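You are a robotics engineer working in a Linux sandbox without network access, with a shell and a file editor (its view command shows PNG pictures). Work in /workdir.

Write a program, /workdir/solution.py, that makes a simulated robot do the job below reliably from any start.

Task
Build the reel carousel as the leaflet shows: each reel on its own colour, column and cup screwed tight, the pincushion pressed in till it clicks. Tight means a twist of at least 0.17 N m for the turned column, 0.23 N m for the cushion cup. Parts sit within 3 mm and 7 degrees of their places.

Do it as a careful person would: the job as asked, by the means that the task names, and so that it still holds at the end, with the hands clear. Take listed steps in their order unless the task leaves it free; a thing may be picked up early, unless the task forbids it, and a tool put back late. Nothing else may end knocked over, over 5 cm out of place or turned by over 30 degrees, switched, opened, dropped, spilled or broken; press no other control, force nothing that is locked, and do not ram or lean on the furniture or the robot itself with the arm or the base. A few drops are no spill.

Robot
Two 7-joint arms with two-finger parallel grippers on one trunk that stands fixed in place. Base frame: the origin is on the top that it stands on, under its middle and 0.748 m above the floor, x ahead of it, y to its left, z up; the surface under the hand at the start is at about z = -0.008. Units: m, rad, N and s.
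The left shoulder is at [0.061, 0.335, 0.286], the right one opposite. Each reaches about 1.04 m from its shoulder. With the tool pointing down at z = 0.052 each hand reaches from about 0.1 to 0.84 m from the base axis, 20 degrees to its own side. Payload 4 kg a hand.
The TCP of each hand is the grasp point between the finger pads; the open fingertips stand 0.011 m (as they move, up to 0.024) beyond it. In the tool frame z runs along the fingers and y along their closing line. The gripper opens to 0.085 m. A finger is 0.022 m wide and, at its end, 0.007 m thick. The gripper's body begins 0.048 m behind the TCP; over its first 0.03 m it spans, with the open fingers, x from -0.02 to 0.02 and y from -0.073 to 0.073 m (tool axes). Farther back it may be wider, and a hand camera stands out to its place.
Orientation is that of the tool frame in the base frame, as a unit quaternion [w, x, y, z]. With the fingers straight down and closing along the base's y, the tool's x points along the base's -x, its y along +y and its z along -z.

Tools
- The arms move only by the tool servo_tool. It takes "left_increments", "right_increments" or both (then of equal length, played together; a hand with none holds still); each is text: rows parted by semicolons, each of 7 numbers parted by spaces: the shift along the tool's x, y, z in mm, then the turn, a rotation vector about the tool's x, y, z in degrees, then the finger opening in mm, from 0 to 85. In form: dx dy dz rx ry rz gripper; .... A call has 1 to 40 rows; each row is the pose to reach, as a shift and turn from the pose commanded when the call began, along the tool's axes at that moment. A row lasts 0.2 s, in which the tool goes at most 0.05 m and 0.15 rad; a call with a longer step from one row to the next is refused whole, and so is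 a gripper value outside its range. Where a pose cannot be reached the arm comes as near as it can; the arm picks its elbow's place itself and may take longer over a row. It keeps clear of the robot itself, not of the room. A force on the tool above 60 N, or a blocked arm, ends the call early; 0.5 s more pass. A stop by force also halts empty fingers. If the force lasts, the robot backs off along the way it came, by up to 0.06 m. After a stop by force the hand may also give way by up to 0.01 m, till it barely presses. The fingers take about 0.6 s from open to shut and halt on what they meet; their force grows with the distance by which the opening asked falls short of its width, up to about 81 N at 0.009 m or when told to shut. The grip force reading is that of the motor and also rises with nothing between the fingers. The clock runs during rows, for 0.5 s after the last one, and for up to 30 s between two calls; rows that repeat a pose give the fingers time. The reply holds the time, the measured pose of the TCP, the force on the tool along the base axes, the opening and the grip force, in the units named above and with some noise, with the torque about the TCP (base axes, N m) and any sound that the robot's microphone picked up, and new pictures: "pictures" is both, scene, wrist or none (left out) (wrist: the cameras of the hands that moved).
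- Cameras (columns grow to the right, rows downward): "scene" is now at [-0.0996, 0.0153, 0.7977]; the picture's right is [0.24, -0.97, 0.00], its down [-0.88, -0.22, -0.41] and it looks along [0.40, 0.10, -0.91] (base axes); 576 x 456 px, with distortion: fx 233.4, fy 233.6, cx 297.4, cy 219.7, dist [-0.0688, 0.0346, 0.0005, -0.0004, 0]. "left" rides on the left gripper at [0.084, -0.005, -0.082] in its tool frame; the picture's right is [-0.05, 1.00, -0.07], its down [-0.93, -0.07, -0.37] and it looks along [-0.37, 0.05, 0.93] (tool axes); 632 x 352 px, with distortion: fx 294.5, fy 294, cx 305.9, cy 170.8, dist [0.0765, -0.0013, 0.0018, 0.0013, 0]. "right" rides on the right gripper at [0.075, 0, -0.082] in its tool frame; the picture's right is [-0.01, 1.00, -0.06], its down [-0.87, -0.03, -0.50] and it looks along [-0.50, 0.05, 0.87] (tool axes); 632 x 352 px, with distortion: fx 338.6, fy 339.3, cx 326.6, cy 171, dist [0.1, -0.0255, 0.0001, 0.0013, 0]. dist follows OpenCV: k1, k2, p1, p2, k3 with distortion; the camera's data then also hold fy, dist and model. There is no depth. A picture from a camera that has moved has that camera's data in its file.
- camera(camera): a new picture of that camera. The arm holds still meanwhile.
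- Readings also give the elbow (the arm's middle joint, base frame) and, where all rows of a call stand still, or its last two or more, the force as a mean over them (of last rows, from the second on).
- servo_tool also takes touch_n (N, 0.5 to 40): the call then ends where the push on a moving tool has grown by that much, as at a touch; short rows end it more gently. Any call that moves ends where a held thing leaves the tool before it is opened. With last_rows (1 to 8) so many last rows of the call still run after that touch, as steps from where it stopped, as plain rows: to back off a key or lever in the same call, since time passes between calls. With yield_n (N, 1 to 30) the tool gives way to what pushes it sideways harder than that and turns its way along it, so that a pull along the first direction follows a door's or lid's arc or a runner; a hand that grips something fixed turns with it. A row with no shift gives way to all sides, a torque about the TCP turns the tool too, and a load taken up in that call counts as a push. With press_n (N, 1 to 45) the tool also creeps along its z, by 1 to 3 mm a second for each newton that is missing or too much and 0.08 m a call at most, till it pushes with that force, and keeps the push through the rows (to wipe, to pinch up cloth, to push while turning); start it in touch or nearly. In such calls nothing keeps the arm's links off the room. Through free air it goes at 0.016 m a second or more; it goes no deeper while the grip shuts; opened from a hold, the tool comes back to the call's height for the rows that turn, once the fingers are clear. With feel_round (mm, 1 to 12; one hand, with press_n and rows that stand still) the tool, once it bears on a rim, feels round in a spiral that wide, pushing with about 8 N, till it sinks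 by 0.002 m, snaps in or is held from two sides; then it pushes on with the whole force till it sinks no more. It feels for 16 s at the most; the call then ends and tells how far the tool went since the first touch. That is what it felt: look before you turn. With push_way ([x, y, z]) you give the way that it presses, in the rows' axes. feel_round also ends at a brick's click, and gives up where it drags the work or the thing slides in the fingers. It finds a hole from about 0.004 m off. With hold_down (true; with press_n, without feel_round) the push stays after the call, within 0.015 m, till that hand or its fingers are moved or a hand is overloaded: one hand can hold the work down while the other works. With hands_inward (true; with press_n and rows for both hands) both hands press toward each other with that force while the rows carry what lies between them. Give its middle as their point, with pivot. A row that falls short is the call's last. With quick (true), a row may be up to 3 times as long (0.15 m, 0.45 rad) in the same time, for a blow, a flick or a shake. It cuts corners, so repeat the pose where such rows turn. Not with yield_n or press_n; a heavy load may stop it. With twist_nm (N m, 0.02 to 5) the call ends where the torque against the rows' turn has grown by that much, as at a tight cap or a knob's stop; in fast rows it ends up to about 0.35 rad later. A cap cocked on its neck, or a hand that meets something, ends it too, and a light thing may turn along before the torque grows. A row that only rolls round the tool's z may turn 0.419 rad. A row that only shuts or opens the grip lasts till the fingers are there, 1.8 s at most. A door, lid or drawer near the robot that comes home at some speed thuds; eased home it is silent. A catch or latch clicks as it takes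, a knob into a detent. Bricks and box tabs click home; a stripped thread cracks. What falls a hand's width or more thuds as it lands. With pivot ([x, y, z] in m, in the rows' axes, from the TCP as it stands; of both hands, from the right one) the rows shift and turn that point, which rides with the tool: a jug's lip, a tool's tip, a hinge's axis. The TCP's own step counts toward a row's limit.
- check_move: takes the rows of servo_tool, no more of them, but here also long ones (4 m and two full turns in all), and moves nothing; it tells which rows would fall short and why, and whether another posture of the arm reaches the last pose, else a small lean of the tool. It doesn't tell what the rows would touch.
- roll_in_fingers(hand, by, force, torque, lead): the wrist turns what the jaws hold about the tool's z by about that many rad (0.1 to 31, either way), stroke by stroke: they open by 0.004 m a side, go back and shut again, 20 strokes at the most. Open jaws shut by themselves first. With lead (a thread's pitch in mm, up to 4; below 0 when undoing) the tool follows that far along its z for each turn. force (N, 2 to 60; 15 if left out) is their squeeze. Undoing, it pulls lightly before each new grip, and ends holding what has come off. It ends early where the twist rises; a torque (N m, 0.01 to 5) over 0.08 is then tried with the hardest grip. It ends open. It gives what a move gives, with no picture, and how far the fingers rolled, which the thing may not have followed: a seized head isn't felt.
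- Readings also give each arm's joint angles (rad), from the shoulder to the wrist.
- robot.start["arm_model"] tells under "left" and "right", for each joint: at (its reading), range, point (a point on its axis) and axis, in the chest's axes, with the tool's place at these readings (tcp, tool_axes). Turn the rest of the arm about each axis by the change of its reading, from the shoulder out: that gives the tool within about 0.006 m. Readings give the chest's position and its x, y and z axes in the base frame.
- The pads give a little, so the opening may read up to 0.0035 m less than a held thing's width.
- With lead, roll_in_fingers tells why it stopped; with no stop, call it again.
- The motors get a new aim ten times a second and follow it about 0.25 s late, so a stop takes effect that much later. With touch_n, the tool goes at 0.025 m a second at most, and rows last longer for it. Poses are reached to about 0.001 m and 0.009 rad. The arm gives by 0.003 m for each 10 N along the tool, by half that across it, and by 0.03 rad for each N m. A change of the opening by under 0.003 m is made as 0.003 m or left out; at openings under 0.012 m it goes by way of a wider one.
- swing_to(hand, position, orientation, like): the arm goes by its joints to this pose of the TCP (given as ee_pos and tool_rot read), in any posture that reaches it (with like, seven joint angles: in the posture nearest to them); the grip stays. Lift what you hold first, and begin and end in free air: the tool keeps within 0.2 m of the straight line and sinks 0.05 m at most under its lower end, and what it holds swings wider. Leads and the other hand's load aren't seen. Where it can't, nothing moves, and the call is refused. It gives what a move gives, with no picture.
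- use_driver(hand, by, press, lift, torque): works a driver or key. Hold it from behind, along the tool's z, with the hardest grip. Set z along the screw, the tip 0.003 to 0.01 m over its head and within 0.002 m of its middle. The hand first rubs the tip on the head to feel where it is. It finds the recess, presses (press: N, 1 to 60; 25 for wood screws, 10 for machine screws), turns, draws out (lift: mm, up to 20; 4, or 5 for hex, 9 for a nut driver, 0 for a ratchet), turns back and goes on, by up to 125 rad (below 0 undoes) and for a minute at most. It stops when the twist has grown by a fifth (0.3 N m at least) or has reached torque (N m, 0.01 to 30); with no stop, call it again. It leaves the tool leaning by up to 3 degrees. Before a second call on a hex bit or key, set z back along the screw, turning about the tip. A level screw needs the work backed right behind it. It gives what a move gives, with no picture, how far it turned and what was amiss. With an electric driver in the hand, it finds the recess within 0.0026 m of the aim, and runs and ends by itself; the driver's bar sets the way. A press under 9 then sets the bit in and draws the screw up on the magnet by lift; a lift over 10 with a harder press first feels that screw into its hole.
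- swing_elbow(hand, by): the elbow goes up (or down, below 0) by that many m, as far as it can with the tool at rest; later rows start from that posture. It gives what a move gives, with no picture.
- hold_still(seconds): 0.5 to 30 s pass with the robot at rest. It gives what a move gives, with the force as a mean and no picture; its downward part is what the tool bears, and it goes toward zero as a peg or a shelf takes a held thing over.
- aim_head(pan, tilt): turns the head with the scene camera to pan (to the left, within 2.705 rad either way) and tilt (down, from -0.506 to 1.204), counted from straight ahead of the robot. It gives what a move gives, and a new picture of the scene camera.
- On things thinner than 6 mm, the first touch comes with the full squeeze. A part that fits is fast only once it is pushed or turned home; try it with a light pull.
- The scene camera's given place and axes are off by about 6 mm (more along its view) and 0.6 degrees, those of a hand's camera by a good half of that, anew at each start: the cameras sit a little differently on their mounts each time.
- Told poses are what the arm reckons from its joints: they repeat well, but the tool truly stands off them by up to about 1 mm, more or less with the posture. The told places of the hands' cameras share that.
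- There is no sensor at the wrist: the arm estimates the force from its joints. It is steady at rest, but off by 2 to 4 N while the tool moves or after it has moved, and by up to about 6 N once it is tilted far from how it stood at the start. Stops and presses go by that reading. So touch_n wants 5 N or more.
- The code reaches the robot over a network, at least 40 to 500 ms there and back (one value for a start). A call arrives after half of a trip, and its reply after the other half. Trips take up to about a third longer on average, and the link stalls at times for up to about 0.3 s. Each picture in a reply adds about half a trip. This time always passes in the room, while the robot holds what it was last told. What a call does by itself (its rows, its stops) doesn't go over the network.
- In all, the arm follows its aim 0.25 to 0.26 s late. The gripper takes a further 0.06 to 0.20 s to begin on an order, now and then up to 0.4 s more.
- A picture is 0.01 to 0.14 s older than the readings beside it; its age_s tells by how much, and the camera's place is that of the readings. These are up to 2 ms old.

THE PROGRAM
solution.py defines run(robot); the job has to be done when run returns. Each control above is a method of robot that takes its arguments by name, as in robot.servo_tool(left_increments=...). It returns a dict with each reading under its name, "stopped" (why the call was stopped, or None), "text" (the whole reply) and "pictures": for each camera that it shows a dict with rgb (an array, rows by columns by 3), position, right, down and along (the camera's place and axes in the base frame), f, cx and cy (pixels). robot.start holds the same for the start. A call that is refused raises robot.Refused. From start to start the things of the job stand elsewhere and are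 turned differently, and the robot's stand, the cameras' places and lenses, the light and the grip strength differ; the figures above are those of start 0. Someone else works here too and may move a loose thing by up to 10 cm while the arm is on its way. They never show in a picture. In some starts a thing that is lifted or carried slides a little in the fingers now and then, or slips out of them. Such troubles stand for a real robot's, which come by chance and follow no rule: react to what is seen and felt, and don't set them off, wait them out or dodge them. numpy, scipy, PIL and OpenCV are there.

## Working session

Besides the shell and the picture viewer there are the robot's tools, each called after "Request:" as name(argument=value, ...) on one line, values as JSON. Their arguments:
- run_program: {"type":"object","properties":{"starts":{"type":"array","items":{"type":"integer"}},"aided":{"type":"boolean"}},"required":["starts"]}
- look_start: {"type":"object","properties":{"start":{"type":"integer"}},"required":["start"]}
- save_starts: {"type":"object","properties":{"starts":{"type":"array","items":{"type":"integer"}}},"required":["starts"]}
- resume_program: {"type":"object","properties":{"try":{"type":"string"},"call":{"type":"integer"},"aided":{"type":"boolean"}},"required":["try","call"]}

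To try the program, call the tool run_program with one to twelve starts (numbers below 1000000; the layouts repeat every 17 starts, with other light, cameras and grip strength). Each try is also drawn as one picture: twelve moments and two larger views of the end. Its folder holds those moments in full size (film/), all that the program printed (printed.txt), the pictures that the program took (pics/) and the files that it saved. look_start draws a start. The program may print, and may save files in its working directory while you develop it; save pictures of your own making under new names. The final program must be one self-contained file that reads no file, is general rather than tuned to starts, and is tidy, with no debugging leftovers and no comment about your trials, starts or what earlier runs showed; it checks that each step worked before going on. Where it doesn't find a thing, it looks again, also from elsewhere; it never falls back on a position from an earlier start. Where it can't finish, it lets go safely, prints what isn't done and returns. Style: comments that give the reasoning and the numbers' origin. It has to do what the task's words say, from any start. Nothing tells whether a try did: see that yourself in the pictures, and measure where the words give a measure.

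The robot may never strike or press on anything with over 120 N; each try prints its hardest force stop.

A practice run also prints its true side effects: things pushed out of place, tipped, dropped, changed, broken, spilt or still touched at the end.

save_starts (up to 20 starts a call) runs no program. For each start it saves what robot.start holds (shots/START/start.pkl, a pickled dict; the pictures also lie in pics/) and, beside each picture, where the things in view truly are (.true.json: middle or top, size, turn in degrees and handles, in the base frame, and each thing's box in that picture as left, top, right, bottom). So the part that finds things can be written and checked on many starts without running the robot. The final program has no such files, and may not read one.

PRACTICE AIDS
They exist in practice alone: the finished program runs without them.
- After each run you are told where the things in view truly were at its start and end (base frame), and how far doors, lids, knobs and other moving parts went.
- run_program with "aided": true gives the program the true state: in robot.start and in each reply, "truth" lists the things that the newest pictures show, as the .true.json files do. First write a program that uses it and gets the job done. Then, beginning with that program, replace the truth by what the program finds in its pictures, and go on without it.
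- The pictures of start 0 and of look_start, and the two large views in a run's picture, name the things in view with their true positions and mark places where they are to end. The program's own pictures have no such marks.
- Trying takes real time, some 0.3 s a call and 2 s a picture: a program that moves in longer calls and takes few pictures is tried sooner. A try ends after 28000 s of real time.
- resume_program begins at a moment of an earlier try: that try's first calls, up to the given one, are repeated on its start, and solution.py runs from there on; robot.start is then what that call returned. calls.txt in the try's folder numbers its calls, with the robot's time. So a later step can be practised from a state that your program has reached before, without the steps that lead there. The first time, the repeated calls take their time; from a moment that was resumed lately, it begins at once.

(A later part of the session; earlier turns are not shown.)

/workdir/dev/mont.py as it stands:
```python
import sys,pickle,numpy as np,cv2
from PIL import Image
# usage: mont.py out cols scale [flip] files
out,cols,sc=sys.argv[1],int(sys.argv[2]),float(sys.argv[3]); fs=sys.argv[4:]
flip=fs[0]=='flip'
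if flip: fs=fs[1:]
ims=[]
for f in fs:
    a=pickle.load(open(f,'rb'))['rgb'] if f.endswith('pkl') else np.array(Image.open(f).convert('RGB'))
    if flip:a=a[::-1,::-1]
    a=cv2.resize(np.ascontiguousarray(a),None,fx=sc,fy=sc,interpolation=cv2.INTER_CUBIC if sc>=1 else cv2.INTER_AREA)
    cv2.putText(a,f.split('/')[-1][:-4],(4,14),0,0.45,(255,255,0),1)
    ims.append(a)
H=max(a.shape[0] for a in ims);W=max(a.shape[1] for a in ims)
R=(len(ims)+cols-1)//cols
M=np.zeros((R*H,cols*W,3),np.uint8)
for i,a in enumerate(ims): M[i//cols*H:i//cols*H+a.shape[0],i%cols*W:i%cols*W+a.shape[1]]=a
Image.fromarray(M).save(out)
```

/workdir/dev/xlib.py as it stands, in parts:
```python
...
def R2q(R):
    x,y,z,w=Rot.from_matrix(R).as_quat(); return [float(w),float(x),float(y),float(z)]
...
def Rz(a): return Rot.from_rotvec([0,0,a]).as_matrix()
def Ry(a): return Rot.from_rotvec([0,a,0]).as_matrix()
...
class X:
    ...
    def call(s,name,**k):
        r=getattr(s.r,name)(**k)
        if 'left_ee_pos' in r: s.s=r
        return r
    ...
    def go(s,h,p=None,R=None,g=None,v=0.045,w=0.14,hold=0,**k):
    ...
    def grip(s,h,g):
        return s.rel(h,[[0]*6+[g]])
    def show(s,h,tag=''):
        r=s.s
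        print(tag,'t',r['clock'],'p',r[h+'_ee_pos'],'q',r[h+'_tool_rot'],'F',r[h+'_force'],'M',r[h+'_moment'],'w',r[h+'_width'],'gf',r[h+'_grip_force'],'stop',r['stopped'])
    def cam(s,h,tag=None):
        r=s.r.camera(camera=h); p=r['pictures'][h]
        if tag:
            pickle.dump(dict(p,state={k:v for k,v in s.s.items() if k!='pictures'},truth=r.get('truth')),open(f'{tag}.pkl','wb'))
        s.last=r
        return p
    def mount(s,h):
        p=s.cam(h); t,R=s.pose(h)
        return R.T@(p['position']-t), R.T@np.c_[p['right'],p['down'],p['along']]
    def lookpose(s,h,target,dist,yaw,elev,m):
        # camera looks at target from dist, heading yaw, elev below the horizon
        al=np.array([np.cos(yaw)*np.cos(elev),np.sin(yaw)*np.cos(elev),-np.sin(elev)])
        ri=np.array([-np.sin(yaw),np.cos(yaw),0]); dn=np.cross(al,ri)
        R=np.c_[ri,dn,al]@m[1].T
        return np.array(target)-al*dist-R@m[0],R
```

View /workdir/dev/a.png

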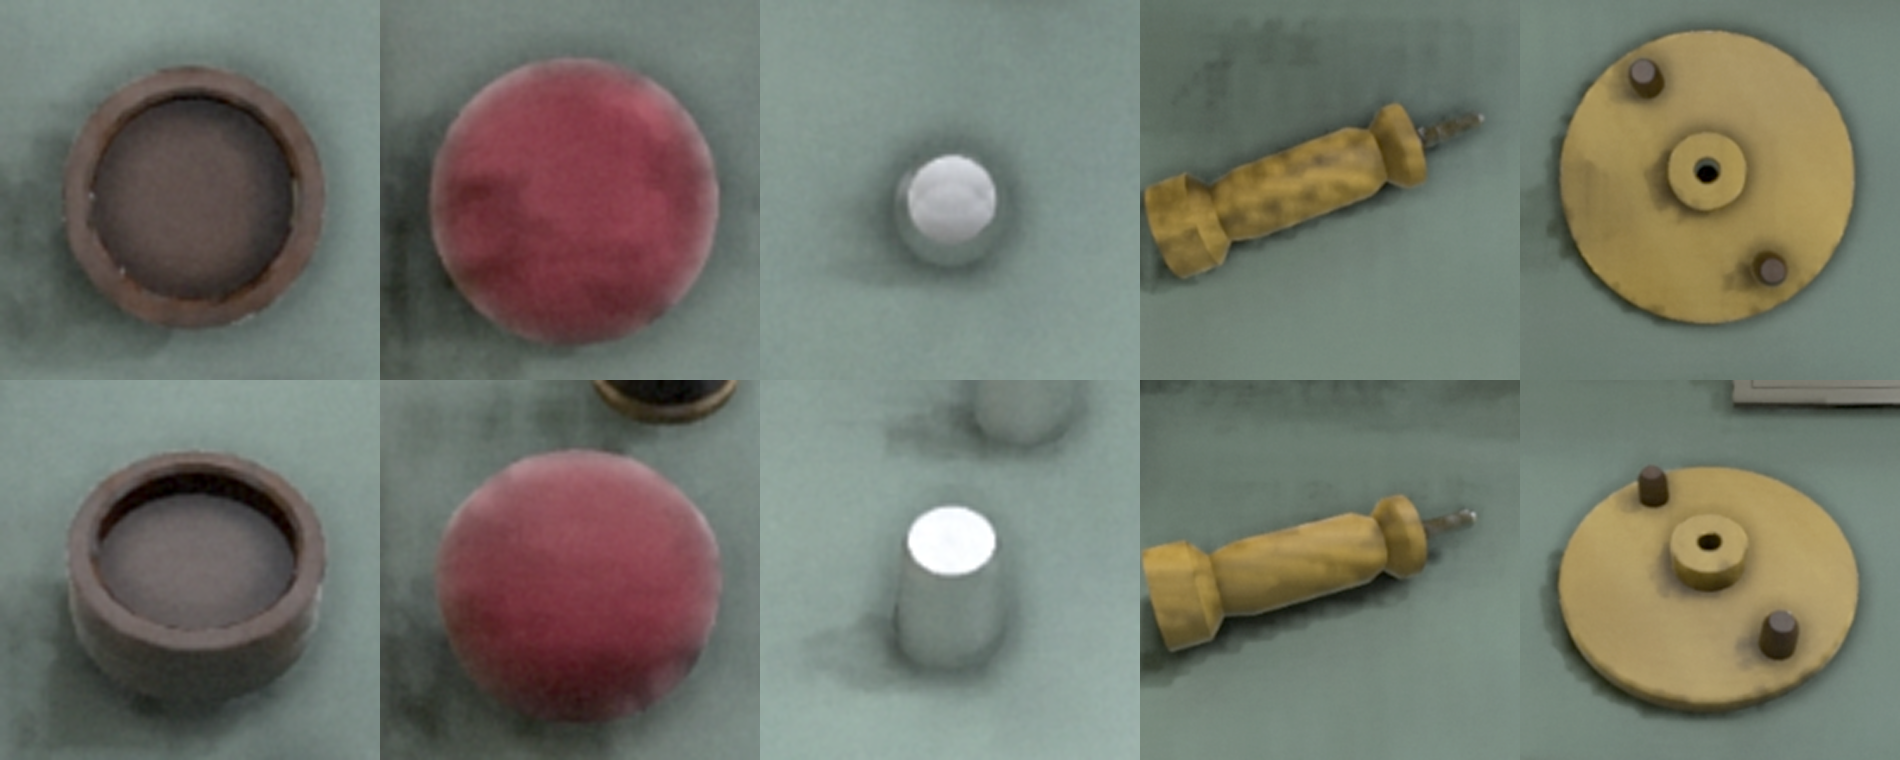

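View /workdir/dev/b.png

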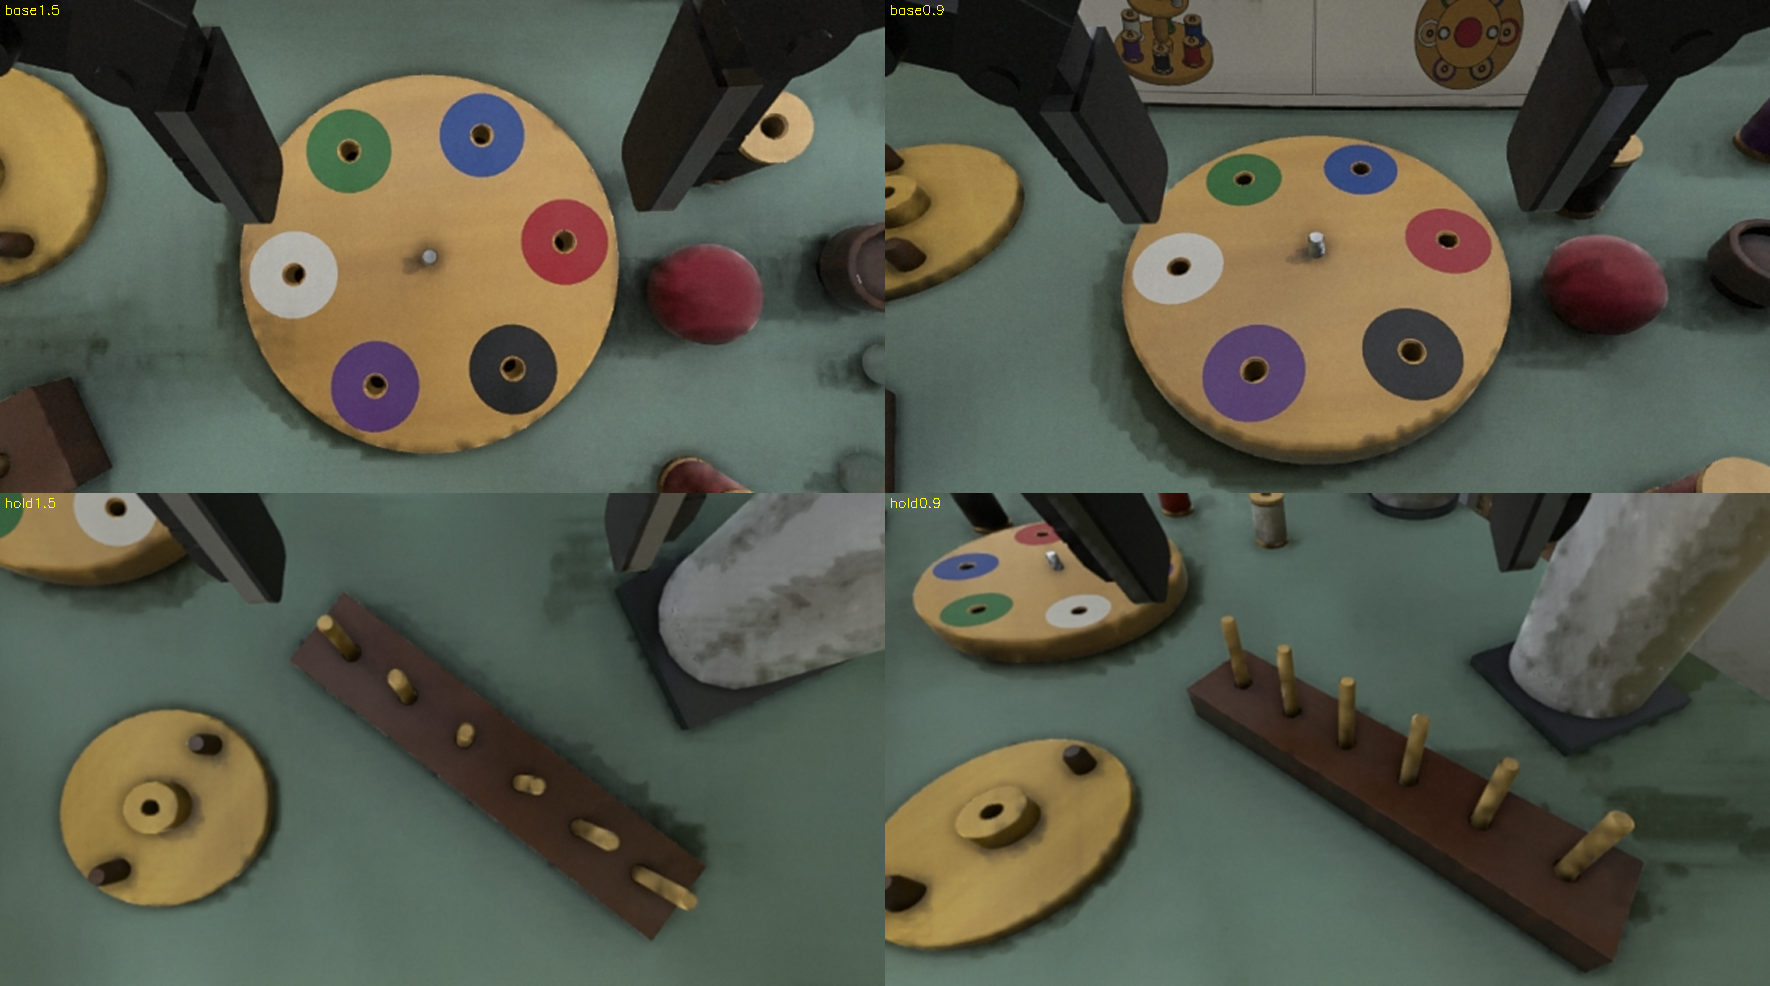

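View /workdir/runs/003_start0/film.png

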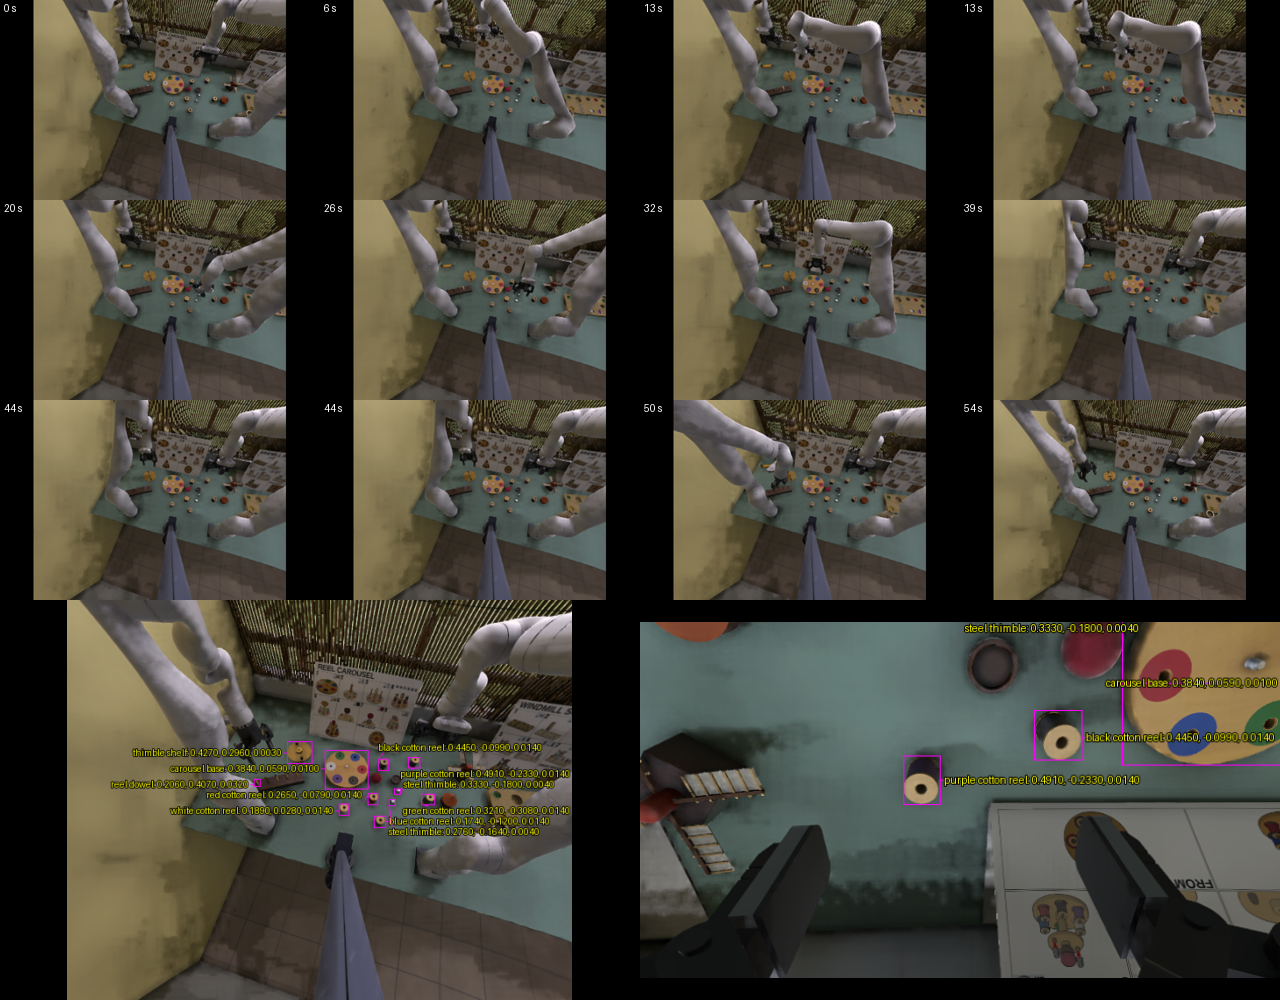

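```bash
cd /workdir && ls runs/003_start0/film; python3 -c "
from PIL import Image;import glob
for f in sorted(glob.glob('runs/003_start0/film/*'))[-3:]:print(f,Image.open(f).size)"; pip list 2>/dev/null
```

```text
00_0s.png
01_6s.png
02_13s.png
03_13s.png
04_20s.png
05_26s.png
06_32s.png
07_39s.png
08_44s.png
09_44s.png
10_50s.png
11_54s.png
runs/003_start0/film/09_44s.png (640, 400)
runs/003_start0/film/10_50s.png (640, 400)
runs/003_start0/film/11_54s.png (640, 400)
```

```bash
cd /workdir && cat > dev/kin0.py <<'E'
import pickle,numpy as np
from scipy.spatial.transform import Rotation as Rot
np.set_printoptions(precision=4,suppress=True)
for s in(0,3):
  d=pickle.load(open(f'shots/{s}/start.pkl','rb'))
  for h in('left','right'):
    m=d['arm_model'][h]
    R=np.eye(3);t=np.zeros(3)
    print(h)
    for i in range(7):
        p=R@m['point'][i]+t;a=R@m['axis'][i]
        print(i,p,a)
        Q=Rot.from_rotvec(a*-m['at'][i]).as_matrix()
        R=Q@R;t=Q@(t-p)+p
    print(R@m['tcp']+t,(R@np.array(m['tool_axes'])).round(3).tolist())
E
python3 dev/kin0.py
```

```text
left
0 [ 0.06    0.33   -0.1283] [ 0.  0. -1.]
1 [ 0.06    0.3353 -0.    ] [0.0001 1.     0.    ]
2 [0.06   0.3417 0.2104] [0.0001 0.     1.    ]
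3 [0.06   0.3353 0.4208] [-0.  1. -0.]
4 [0.06   0.329  0.6293] [ 0.0002 -0.0001  1.    ]
5 [0.06   0.3288 0.7352] [0.0001 1.     0.    ]
6 [0.06   0.3286 0.9027] [0.0002 0.     1.    ]
[0.0601 0.3286 1.0447] [[-1.0, -0.0, 0.002], [0.0, -1.0, 0.0], [0.002, 0.0, 1.0]]
right
0 [ 0.06   -0.33   -0.1283] [0. 0. 1.]
1 [ 0.06   -0.3354  0.    ] [0. 1. 0.]
2 [ 0.06   -0.3418  0.2104] [-0.  0. -1.]
3 [ 0.06   -0.3353  0.4208] [-0.  1. -0.]
4 [ 0.06   -0.329   0.6292] [ 0.     -0.0001 -1.    ]
5 [ 0.06   -0.3288  0.7351] [-0.0001  1.     -0.    ]
6 [ 0.06   -0.3286  0.9026] [ 0.  0. -1.]
[ 0.06   -0.3286  1.0446] [[-1.0, 0.0, -0.0], [-0.0, -1.0, -0.0], [-0.0, -0.0, 1.0]]
left
0 [ 0.06    0.33   -0.1283] [ 0.  0. -1.]
1 [0.06   0.3354 0.    ] [-0.  1.  0.]
2 [0.06   0.3418 0.2104] [ 0. -0.  1.]
3 [0.0599 0.3354 0.4207] [-0.0001  1.     -0.    ]
4 [0.0599 0.329  0.6292] [ 0.0001 -0.      1.    ]
5 [0.06   0.3288 0.7352] [0.     0.9999 0.    ]
6 [0.0601 0.3287 0.9026] [ 0.0001 -0.      1.    ]
[0.06   0.3287 1.0447] [[-1.0, -0.0, 0.004], [0.0, -1.0, -0.0], [0.004, -0.0, 1.0]]
right
0 [ 0.06   -0.33   -0.1283] [0. 0. 1.]
1 [ 0.06   -0.3354 -0.    ] [-0.0001  1.      0.    ]
2 [ 0.06   -0.3417  0.2104] [-0.  0. -1.]
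3 [ 0.06   -0.3354  0.4208] [-0.0001  1.     -0.    ]
4 [ 0.0599 -0.329   0.6293] [-0.0001 -0.0001 -1.    ]
5 [ 0.06   -0.3288  0.7352] [-0.0002  1.     -0.    ]
6 [ 0.0601 -0.3286  0.9026] [-0.0002 -0.0001 -1.    ]
[ 0.0601 -0.3286  1.0447] [[-1.0, 0.0, -0.001], [-0.0, -1.0, 0.0], [-0.001, 0.0, 1.0]]
```

```bash
cd /workdir && cat >> dev/xlib.py <<'E'
SIDE={'left':1,'right':-1}
UP,FORE,HAND=0.4208,0.3144,0.3095
def ik(h,p,R,swivel=0.0):
    sg=SIDE[h]; S=np.array([0.06,0.33*sg,0.286])
    W=np.array(p)-HAND*R[:,2]; d=np.linalg.norm(W-S); u=(W-S)/d
    if not 0.245<d<0.733: return None
    a=(UP**2-FORE**2+d*d)/(2*d); v=np.array([0,0,1.])-u*u[2]; v/=np.linalg.norm(v)
    v=v*np.cos(swivel)+np.cross(u,v)*np.sin(swivel)
    E=S+a*u+np.sqrt(UP**2-a*a)*v
    z=(E-S)/UP; y=np.cross(v,u); R3=np.c_[np.cross(y,z),y,z]
    def zyz(M):
        b=np.arccos(np.clip(M[2,2],-1,1)); return np.arctan2(M[1,2],M[0,2]),b,np.arctan2(M[2,1],-M[2,0])
    wrap=lambda x:(x+np.pi)%(2*np.pi)-np.pi
    q1,q2,q3=zyz(R3)
    if abs(q3)>np.pi/2: q1,q2,q3=wrap(q1+np.pi),-q2,wrap(q3+np.pi)
    q4=np.arccos(z@(W-E)/FORE)
    q5,q6,q7=zyz((R3@Ry(q4)).T@R@Rz(np.pi))
    return np.array([-sg*q1,q2,sg*q3,q4,sg*q5,q6,sg*q7])
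def swing(x,h,p,R):
    q=ik(h,p,R)
    try:
        r=x.call('swing_to',hand=h,position=[float(v) for v in p],orientation=R2q(R),like=[float(v) for v in np.clip(q,-3.05,3.05)])
        print('swing',h,q.round(2),'->',r[h+'_joint angles'],'err',(np.array(r[h+'_ee_pos'])-p).round(4),r['clock'],r['stopped'])
    except x.r.Refused as e: print('REFUSED',e); raise
def tool(head,tilt=0.0):
    # head: direction of the camera from the tool axis; tilt>0 leans the wrist toward the camera's side
    return Rz(head)@Ry(tilt)@np.diag([1.,-1,-1])
E
cat > dev/x2.py <<'E'
def run(robot):
    x=X(robot)
    mr=x.mount('right'); ml=x.mount('left')
    # left camera looks level toward -y at the right hand
    C=np.array([0.33,-0.1,0.25])
    swing(x,'right',C,tool(0))
    p,R=x.lookpose('left',C+[0,0,0.12],0.38,-np.pi/2,0,ml); swing(x,'left',p,R); x.cam('left','handA')
    x.go('right',C,tool(-np.pi/2),hold=1); print(x.s['right_joint angles'])
    p,R=x.lookpose('left',C+[0,0,0.07],0.26,-np.pi/2,0,ml); x.go('left',p,R,hold=1)
    for g in (85,48,22,0):
        x.grip('right',g); x.show('right'); x.cam('left',f'handB{g}'); x.cam('right',f'own{g}')
    x.grip('right',85)
    p,R=x.lookpose('left',[0,0,0.15],0.38,-2.6,0.2,ml); swing(x,'left',p,R); x.cam('left','mast')
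    robot.aim_head(pan=0,tilt=1.2)
    for n,t,g,z in(('cup',[0.382,-0.164],44,0.022),('cush',[0.368,-0.079],50,0.025),('thim',[0.276,-0.164],20,0.022),('reel',[0.265,-0.079],34,0.03)):
        p,R=x.lookpose('left',C+[0,0,-0.02],0.3,-np.pi/2,0,ml); swing(x,'left',p,R)
        hd=np.pi/2 if n=='cush' else -np.pi/2 if n=='reel' else 0.5
        swing(x,'right',t+[0.15],tool(hd))
        x.go('right',t+[z+0.03],tool(hd),g=g+14,hold=1);x.cam('right',n+'_above')
        x.go('right',t+[z],tool(hd),touch_n=8);x.show('right',n)
        x.grip('right',g-4);x.show('right');print(x.s['text'][-150:])
        x.go('right',t+[0.15],tool(hd));x.go('right',C,tool(0),hold=1);x.show('right');print(x.s['right_joint angles'])
        x.cam('right',n+'_held')
        x.go('right',C,tool(-np.pi/2),hold=1)
        p,R=x.lookpose('left',C+[0,0,-0.02],0.19,-np.pi/2,0,ml); x.go('left',p,R,hold=1); x.cam('left',n+'_side')
        p,R=x.lookpose('left',C+[0,0,-0.02],0.19,-np.pi/2,-0.6,ml); x.go('left',p,R,hold=1); x.cam('left',n+'_under'); x.show('left');print(x.s['left_joint angles'])
        p,R=x.lookpose('left',C+[0,0,-0.02],0.3,-np.pi/2,0,ml); x.go('left',p,R)
        x.go('right',t+[0.15],tool(hd));x.go('right',t+[z+0.01],tool(hd));x.go('right',t+[z-0.005],tool(hd),touch_n=5);x.show('right');print(x.s['text'][-300:])
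        x.grip('right',g+14);x.go('right',t+[0.15],tool(hd))
E
cat dev/xlib.py dev/x2.py > solution.py
```

```text
(no output)
```

Request:
run_program(starts=[17], aided=true)

```text
start 17: the program ran to its end; ended at 171 s after 103 calls; force stops 0; side effects: none; picture: runs/004_start17/film.png
truly, at the start (base frame, m): carousel base middle [0.384, 0.059, 0.01], turned -83.0 degrees; red cotton reel middle [0.265, -0.079, 0.014], turned 67.0 degrees; reel dowel middle [0.206, 0.407, 0.032], turned -113.0 degrees; blue cotton reel middle [0.174, -0.12, 0.014], turned -153.0 degrees; reel dowel middle [0.226, 0.37, 0.032], turned -7.0 degrees; green cotton reel middle [0.321, -0.308, 0.014], turned -72.0 degrees; reel dowel middle [0.246, 0.333, 0.032], turned -71.0 degrees; white cotton reel middle [0.189, 0.028, 0.014], turned 20.0 degrees; reel dowel middle [0.266, 0.296, 0.032], turned -102.0 degrees; purple cotton reel middle [0.491, -0.233, 0.014], turned -168.0 degrees; reel dowel middle [0.286, 0.258, 0.032], turned 143.0 degrees; black cotton reel middle [0.445, -0.099, 0.014], turned 172.0 degrees; thimble shelf middle [0.427, 0.296, 0.003], turned 33.0 degrees; steel thimble middle [0.276, -0.164, 0.004], turned -11.0 degrees; steel thimble middle [0.333, -0.18, 0.004], turned 47.0 degrees; turned column middle [0.479, 0.539, 0.009], turned -69.0 degrees
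truly, at the end (base frame, m): carousel base middle [0.384, 0.059, 0.01], turned -83.0 degrees; red cotton reel middle [0.265, -0.078, 0.014], turned 66.0 degrees; reel dowel middle [0.206, 0.407, 0.032], turned -113.0 degrees; blue cotton reel middle [0.174, -0.12, 0.014], turned -153.0 degrees; reel dowel middle [0.226, 0.37, 0.032], turned -7.0 degrees; green cotton reel middle [0.321, -0.308, 0.014], turned -72.0 degrees; reel dowel middle [0.246, 0.333, 0.032], turned -71.0 degrees; white cotton reel middle [0.189, 0.028, 0.014], turned 20.0 degrees; reel dowel middle [0.266, 0.296, 0.032], turned -102.0 degrees; purple cotton reel middle [0.491, -0.233, 0.014], turned -168.0 degrees; reel dowel middle [0.286, 0.258, 0.032], turned 143.0 degrees; black cotton reel middle [0.445, -0.099, 0.014], turned 172.0 degrees; thimble shelf middle [0.427, 0.296, 0.003], turned 33.0 degrees; steel thimble middle [0.276, -0.163, 0.004], turned -11.0 degrees; steel thimble middle [0.333, -0.18, 0.004], turned 47.0 degrees; turned column middle [0.479, 0.539, 0.009], turned -69.0 degrees
 -0.007, 1.105, -0.695]
 t 125.8 p [0.3197, -0.0182, 0.212] q [0.552, 0.489, 0.447, -0.506] F [-1.7, -4.0, 2.1] M [-0.13, -0.2, -0.27] w 0.0853 gf 0.0 stop None
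[0.007, 1.147, -0.18, 2.393, -1.662, 1.564, 0.49]
 t 134.4 p [0.2757, -0.1634, 0.0211] q [0.0, 0.969, 0.249, -0.001] F [-0.7, 1.1, 2.1] M [-0.22, -0.1, 0.13] w 0.02 gf 18.2 stop stopped in row 1 (right hand): the force on the tool changed by as much as was asked; the commanded pose now lies on the row's line, as far along as the tool got
538]
chest position: [-0.0, -0.0001, 0.286]
chest axes: [[1.0, 0.0, 0.0], [0.0, 1.0, 0.0], [0.0, 0.0, 1.0]]
head pan, tilt: [0.002, 1.199]
stopped in row 1 (right hand): the force on the tool changed by as much as was asked; the commanded pose now lies on the row's line, as far along as the tool got
swing left [-0.12  0.3  -0.    2.4  -1.25  1.19 -0.4 ] -> [-0.127, 0.297, -0.002, 2.396, -1.243, 1.192, -0.398] err [-0.0002 -0.0002 -0.0002] 138.0 None
swing right [ 0.89  0.27 -0.    2.13  0.    0.74 -2.46] -> [0.888, 0.271, 0.005, 2.129, 0.002, 0.742, -2.456] err [ 0.0004  0.0001 -0.0004] 145.5 None
reel t 149.0 p [0.265, -0.0788, 0.03] q [0.001, 0.707, -0.707, 0.001] F [0.4, -0.8, 0.8] M [0.11, 0.08, 0.13] w 0.0481 gf 0.1 stop None
 t 150.1 p [0.2649, -0.0789, 0.0296] q [0.001, 0.707, -0.707, 0.002] F [0.2, -0.5, 0.8] M [0.08, 0.06, 0.15] w 0.0335 gf 18.6 stop None
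: [1.92, -6.283]
chest position: [-0.0, -0.0001, 0.286]
chest axes: [[1.0, 0.0, 0.0], [0.0, 1.0, 0.0], [0.0, 0.0, 1.0]]
head pan, tilt: [0.002, 1.199]
 t 154.9 p [0.3307, -0.1001, 0.2498] q [0.0, 1.0, -0.003, -0.003] F [-0.3, 0.4, 0.3] M [-0.08, -0.02, -0.01] w 0.0335 gf 17.9 stop None
[0.557, 0.187, -0.166, 1.848, 0.03, 1.114, -0.74]
 t 162.3 p [0.3193, -0.0179, 0.2124] q [0.55, 0.487, 0.451, -0.507] F [-1.3, -3.1, 2.2] M [-0.05, -0.23, -0.39] w 0.0853 gf 0.1 stop None
[0.005, 1.145, -0.182, 2.398, -1.667, 1.562, 0.485]
 t 168.6 p [0.265, -0.0786, 0.0297] q [-0.001, -0.706, 0.708, -0.002] F [0.4, 0.6, 3.0] M [-0.07, 0.07, 0.25] w 0.0335 gf 18.7 stop stopped in row 1 (right hand): the force on the tool changed by as much as was asked; the commanded pose now lies on the row's line, as far along as the tool got
283]
chest position: [-0.0, -0.0001, 0.286]
chest axes: [[1.0, 0.0, 0.0], [0.0, 1.0, 0.0], [0.0, 0.0, 1.0]]
head pan, tilt: [0.002, 1.199]
stopped in row 1 (right hand): the force on the tool changed by as much as was asked; the commanded pose now lies on the row's line, as far along as the tool got
```

```bash
cd /workdir; grep -v "^chest\|^head" runs/004_start17/printed.txt | cut -c1-170 | head -42; R=runs/004_start17; python3 dev/mont.py dev/a.png 3 1 flip $R/{handA,handB85,handB22,mast,cup_held,thim_held,reel_held,cush_held,own0}.pkl
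```

```text
swing right [ 0.71  0.18 -0.    1.86 -0.    1.11 -0.71] -> [0.651, 0.178, -0.056, 1.857, 0.009, 1.108, -0.709] err [ 0.0005 -0.0001  0.    ] 10.3 None
swing left [-0.41  0.03  0.    2.08 -0.96  1.63 -0.83] -> [-0.279, 0.024, 0.14, 2.091, -0.955, 1.642, -0.817] err [-0.0005 -0.0003  0.0003] 16.1 None
[0.808, 0.169, 0.122, 1.866, -0.021, 1.105, -2.255]
 t 22.0 p [0.3294, -0.1004, 0.2503] q [0.001, -0.706, 0.708, -0.001] F [-1.3, -0.6, 0.4] M [0.17, -0.18, 0.11] w 0.0853 gf 0.1 stop None
 t 23.9 p [0.3294, -0.1004, 0.2503] q [0.001, -0.706, 0.708, -0.001] F [-1.3, -0.6, 0.4] M [0.16, -0.18, 0.11] w 0.0484 gf 0.1 stop None
 t 25.8 p [0.3294, -0.1004, 0.2503] q [0.001, -0.706, 0.708, -0.001] F [-1.4, -0.7, 0.4] M [0.17, -0.19, 0.1] w 0.0224 gf 0.0 stop None
 t 27.4 p [0.3294, -0.1004, 0.2503] q [0.001, -0.706, 0.708, -0.001] F [-1.4, -0.6, 0.4] M [0.17, -0.19, 0.11] w 0.0 gf 23.0 stop None
swing left [ 0.18  0.41  0.    2.05 -0.54  1.45 -0.35] -> [0.162, 0.403, -0.014, 2.054, -0.539, 1.449, -0.356] err [-0.0005 -0.0002 -0.0001] 32.2 None
swing left [-0.12  0.3  -0.    2.4  -1.25  1.19 -0.4 ] -> [-0.117, 0.298, 0.017, 2.398, -1.244, 1.197, -0.393] err [ 0.0002  0.0007 -0.0004] 36.8 None
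swing right [ 0.48  0.34 -0.    2.02  0.    0.78  0.02] -> [0.466, 0.342, -0.01, 2.018, 0.012, 0.782, 0.014] err [ 0.0001 -0.0005 -0.0004] 44.3 None
cup t 48.0 p [0.3821, -0.1638, 0.0216] q [-0.002, 0.969, 0.247, -0.001] F [0.3, -0.2, 1.7] M [0.03, 0.12, 0.23] w 0.058 gf 0.1 stop None
 t 49.2 p [0.3822, -0.1639, 0.0218] q [-0.002, 0.969, 0.247, -0.001] F [0.3, -0.2, 1.6] M [0.03, 0.1, 0.21] w 0.0439 gf 18.5 stop None
 [4.189, -4.189]
 t 52.4 p [0.3309, -0.1, 0.2503] q [-0.001, 1.0, -0.001, -0.002] F [0.0, -1.6, 0.7] M [0.32, -0.07, 0.11] w 0.0439 gf 18.0 stop None
[0.703, 0.176, 0.007, 1.855, -0.005, 1.11, -0.695]
 t 59.8 p [0.3194, -0.0183, 0.2126] q [0.551, 0.485, 0.45, -0.508] F [-0.4, -4.0, 0.9] M [-0.29, -0.19, -0.47] w 0.0853 gf 0.0 stop None
[0.009, 1.148, -0.18, 2.398, -1.667, 1.569, 0.489]
 t 68.2 p [0.3826, -0.1636, 0.0219] q [0.001, 0.968, 0.25, -0.001] F [-0.6, 0.3, 2.7] M [-0.01, -0.08, 0.17] w 0.0439 gf 18.1 stop stopped in row 1 (right hand): the forc
189]
stopped in row 1 (right hand): the force on the tool changed by as much as was asked; the commanded pose now lies on the row's line, as far along as the tool got
swing left [-0.12  0.3  -0.    2.4  -1.25  1.19 -0.4 ] -> [-0.099, 0.295, 0.035, 2.393, -1.239, 1.204, -0.403] err [0.0004 0.0005 0.0002] 71.8 None
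swing right [ 0.68  0.41  0.    1.91 -0.    0.83  0.89] -> [0.667, 0.408, -0.021, 1.906, 0.014, 0.831, 0.876] err [ 0.0001 -0.0001 -0.0005] 75.3 None
cush t 79.0 p [0.3677, -0.0796, 0.0258] q [0.001, 0.706, 0.708, 0.0] F [0.2, -0.1, 1.4] M [-0.01, 0.0, 0.27] w 0.0645 gf 0.0 stop None
 t 80.8 p [0.3679, -0.0795, 0.0261] q [0.001, 0.706, 0.708, 0.001] F [0.2, -0.1, 1.6] M [-0.02, 0.0, 0.27] w 0.0491 gf 8.7 stop None
 [5.061, -3.316]
 t 85.4 p [0.3303, -0.0989, 0.2506] q [0.003, 1.0, -0.002, -0.004] F [0.6, 0.6, 0.0] M [-0.14, 0.05, 0.15] w 0.0491 gf 8.5 stop None
[0.918, 0.182, 0.255, 1.854, -0.052, 1.122, -0.648]
 t 92.9 p [0.32, -0.0176, 0.2124] q [0.553, 0.487, 0.45, -0.505] F [-0.4, -5.7, 0.3] M [-0.34, -0.14, -0.52] w 0.0853 gf 0.1 stop None
[0.003, 1.147, -0.182, 2.396, -1.665, 1.564, 0.494]
 t 103.0 p [0.3682, -0.0797, 0.0259] q [-0.001, 0.707, 0.708, 0.002] F [-1.1, 0.0, 1.6] M [-0.01, -0.08, 0.17] w 0.0491 gf 8.8 stop stopped in row 1 (right hand): the for
316]
stopped in row 1 (right hand): the force on the tool changed by as much as was asked; the commanded pose now lies on the row's line, as far along as the tool got
swing left [-0.12  0.3  -0.    2.4  -1.25  1.19 -0.4 ] -> [-0.126, 0.302, 0.003, 2.398, -1.248, 1.196, -0.393] err [ 0.0002 -0.0001 -0.0004] 106.8 None
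swing right [ 0.66  0.17 -0.    2.28  0.    0.7  -0.16] -> [0.67, 0.166, 0.021, 2.281, -0.003, 0.693, -0.148] err [-0.0007 -0.0003  0.0001] 110.5 None
thim t 114.2 p [0.2763, -0.1641, 0.021] q [0.001, 0.969, 0.248, -0.001] F [0.2, 1.3, 2.2] M [-0.17, 0.05, 0.19] w 0.0343 gf 0.1 stop None
 t 115.4 p [0.2762, -0.1641, 0.0212] q [0.001, 0.969, 0.248, -0.001] F [0.1, 1.2, 2.3] M [-0.15, 0.05, 0.2] w 0.02 gf 18.6 stop None
 [4.363, -4.538]
 t 118.5 p [0.3307, -0.0999, 0.2507] q [-0.001, 1.0, -0.001, 0.002] F [0.0, 0.2, -0.3] M [-0.11, -0.08, 0.0] w 0.02 gf 18.4 stop None
[0.744, 0.173, 0.049, 1.861, -0.007, 1.105, -0.695]
 t 125.8 p [0.3197, -0.0182, 0.212] q [0.552, 0.489, 0.447, -0.506] F [-1.7, -4.0, 2.1] M [-0.13, -0.2, -0.27] w 0.0853 gf 0.0 stop None
[0.007, 1.147, -0.18, 2.393, -1.662, 1.564, 0.49]
 t 134.4 p [0.2757, -0.1634, 0.0211] q [0.0, 0.969, 0.249, -0.001] F [-0.7, 1.1, 2.1] M [-0.22, -0.1, 0.13] w 0.02 gf 18.2 stop stopped in row 1 (right hand): the force o
```

View /workdir/dev/a.png

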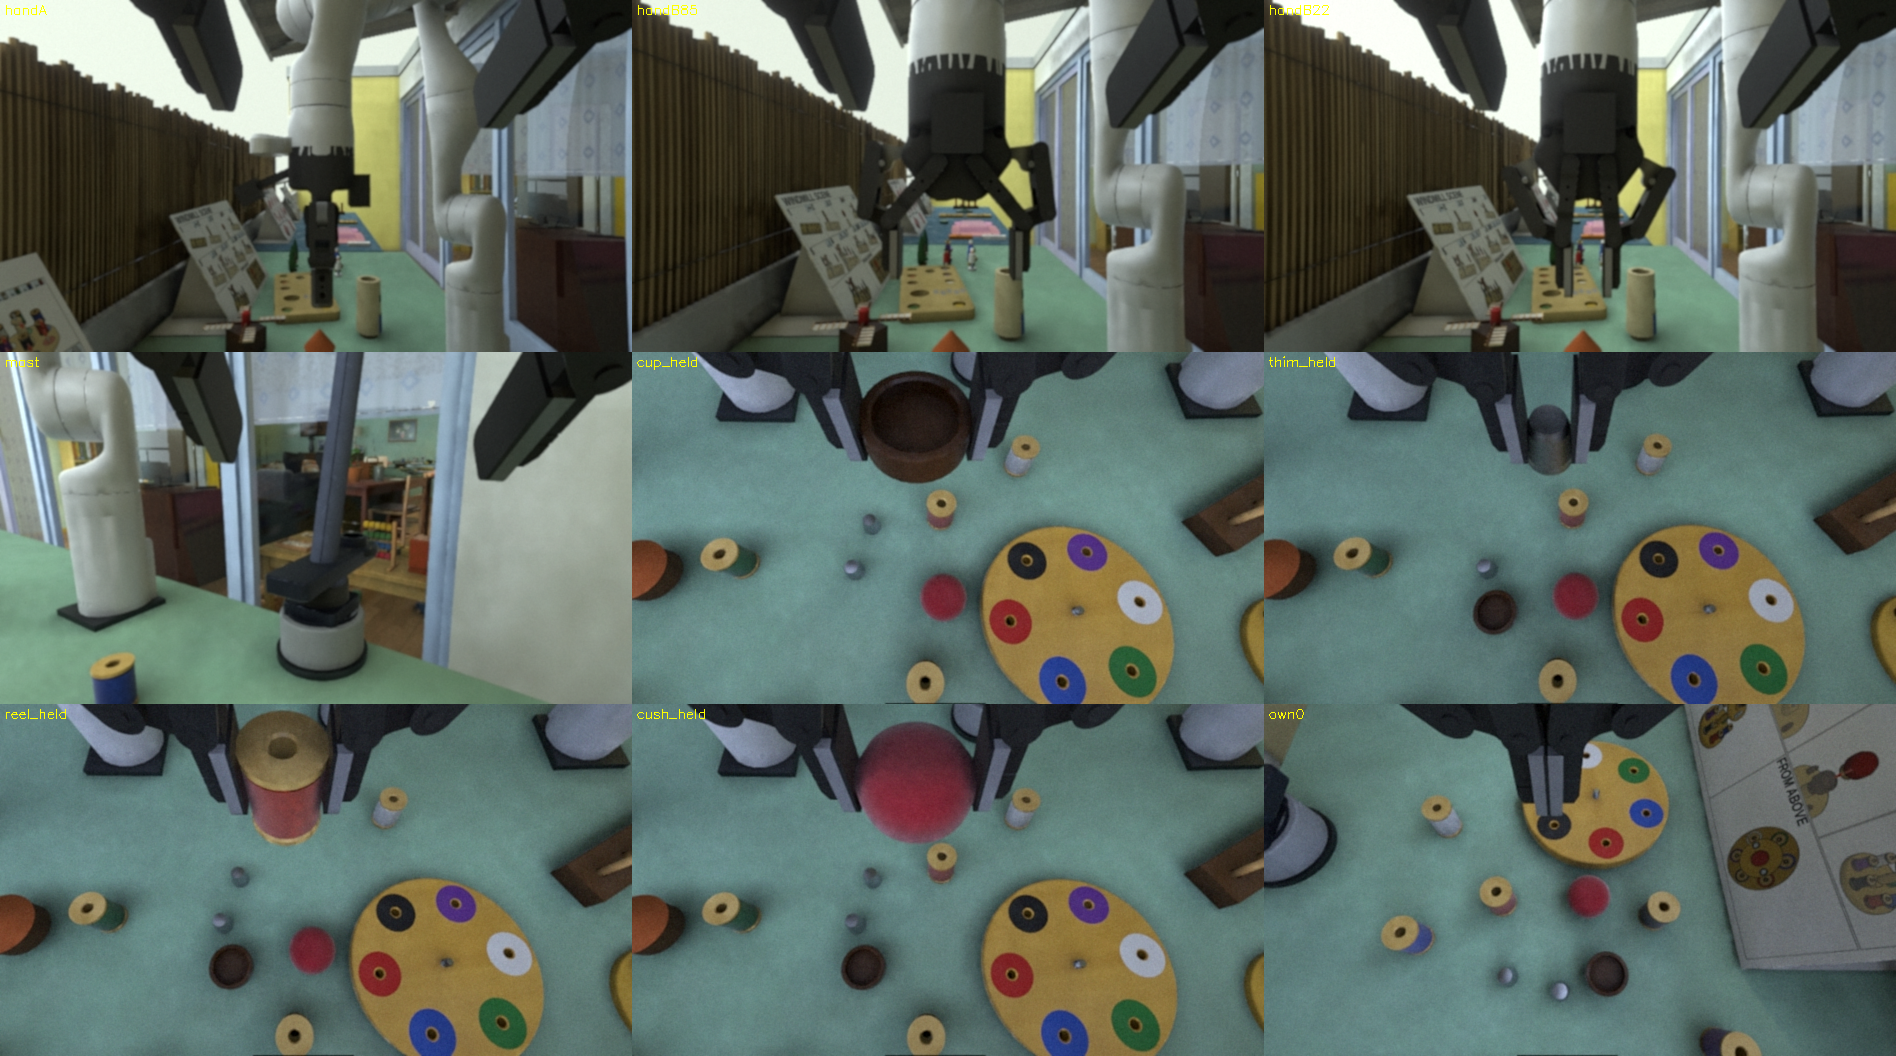

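```bash
cd /workdir && cat > dev/rect.py <<'E'
import pickle,numpy as np,cv2
from PIL import Image
def load(f): return pickle.load(open(f,'rb'))
def proj(p,P):
    d=P-p['position']; z=d@p['along']; x=d@p['right']/z; y=d@p['down']/z
    k1,k2,p1,p2,k3=p['dist']; r=x*x+y*y; g=1+r*(k1+r*(k2+r*k3))
    return np.stack([p['f']*(x*g+2*p1*x*y+p2*(r+2*x*x))+p['cx'],p['fy']*(y*g+p1*(r+2*y*y)+2*p2*x*y)+p['cy']],-1)
def rect(p,O,U,V,ur,vr,k,step,gam=0.7):
    u=np.arange(ur[0]*k,ur[1]*k)/k; v=np.arange(vr[1]*k,vr[0]*k,-1)/k
    P=np.array(O)+u[None,:,None]*np.array(U)/1000+v[:,None,None]*np.array(V)/1000
    m=proj(p,P).astype(np.float32)
    a=cv2.remap(p['rgb'],m[...,0],m[...,1],cv2.INTER_CUBIC); a=(255*(a/255.)**gam).astype(np.uint8); b=a.copy()
    for t in range(-1000,1000,step):
        if ur[0]<t<ur[1]: c=int((t-ur[0])*k); b[:,c]=(255,255,255); cv2.putText(a,str(t),(c-8,10),0,0.35,(255,255,0));cv2.putText(b,str(t),(c-8,10),0,0.35,(255,255,0))
        if vr[0]<t<vr[1]: c=int((vr[1]-t)*k); b[c]=(255,255,255); cv2.putText(a,str(t),(0,c+3),0,0.35,(255,255,0));cv2.putText(b,str(t),(0,c+3),0,0.35,(255,255,0))
    return cv2.addWeighted(a,0.75,b,0.25,0)
E
python3 - <<'E'
import sys; sys.path.insert(0,'dev')
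from rect import *
R='runs/004_start17/'
row=[]
for n in('handA','handB85','handB48','handB0'):
    p=load(R+n+'.pkl'); row.append(rect(p,p['state']['right_ee_pos'],[1,0,0],[0,0,1],(-100,120) if n=='handA' else(-90,90),(-40,220),1.8,20,0.5))
p=load(R+'mast.pkl'); a=p['position'][:2]/np.linalg.norm(p['position'][:2]); print(a)
row.append(rect(p,[0,0,0],[1,0,0],[0,0,1],(-150,140),(-30,360),1.2,20))
top=np.hstack(row); row=[]
for n in('cup','cush','thim','reel'):
    p=load(R+n+'_side.pkl'); row.append(rect(p,p['state']['right_ee_pos'],[1,0,0],[0,0,1],(-30,30),(-42,12),7,5,0.5))
mid=np.hstack(row); row=[]
for n in('cup','cush','thim','reel'):
    p=load(R+n+'_under.pkl'); row.append(rect(p,np.array(p['state']['right_ee_pos'])-[0,0,0.03],[1,0,0],-p['down']*-1,(-30,30),(-20,30),7,5,0.45))
bot=np.hstack(row)
W=max(top.shape[1],mid.shape[1])
Image.fromarray(np.vstack([np.pad(a,((0,0),(0,W-a.shape[1]),(0,0))) for a in(top,mid,bot)])).save('dev/a.png')
print([t for t in p['truth'] if 'base' in t['name']])
E
```

```text
[0.85630452 0.51647127]
[{'name': 'carousel base', 'centre': [0.384, 0.059, 0.01], 'size': [0.195, 0.195, 0.036], 'yaw': -83.0, 'tilt': 0, 'foot_top_z': [-0.008, 0.027]}]
```

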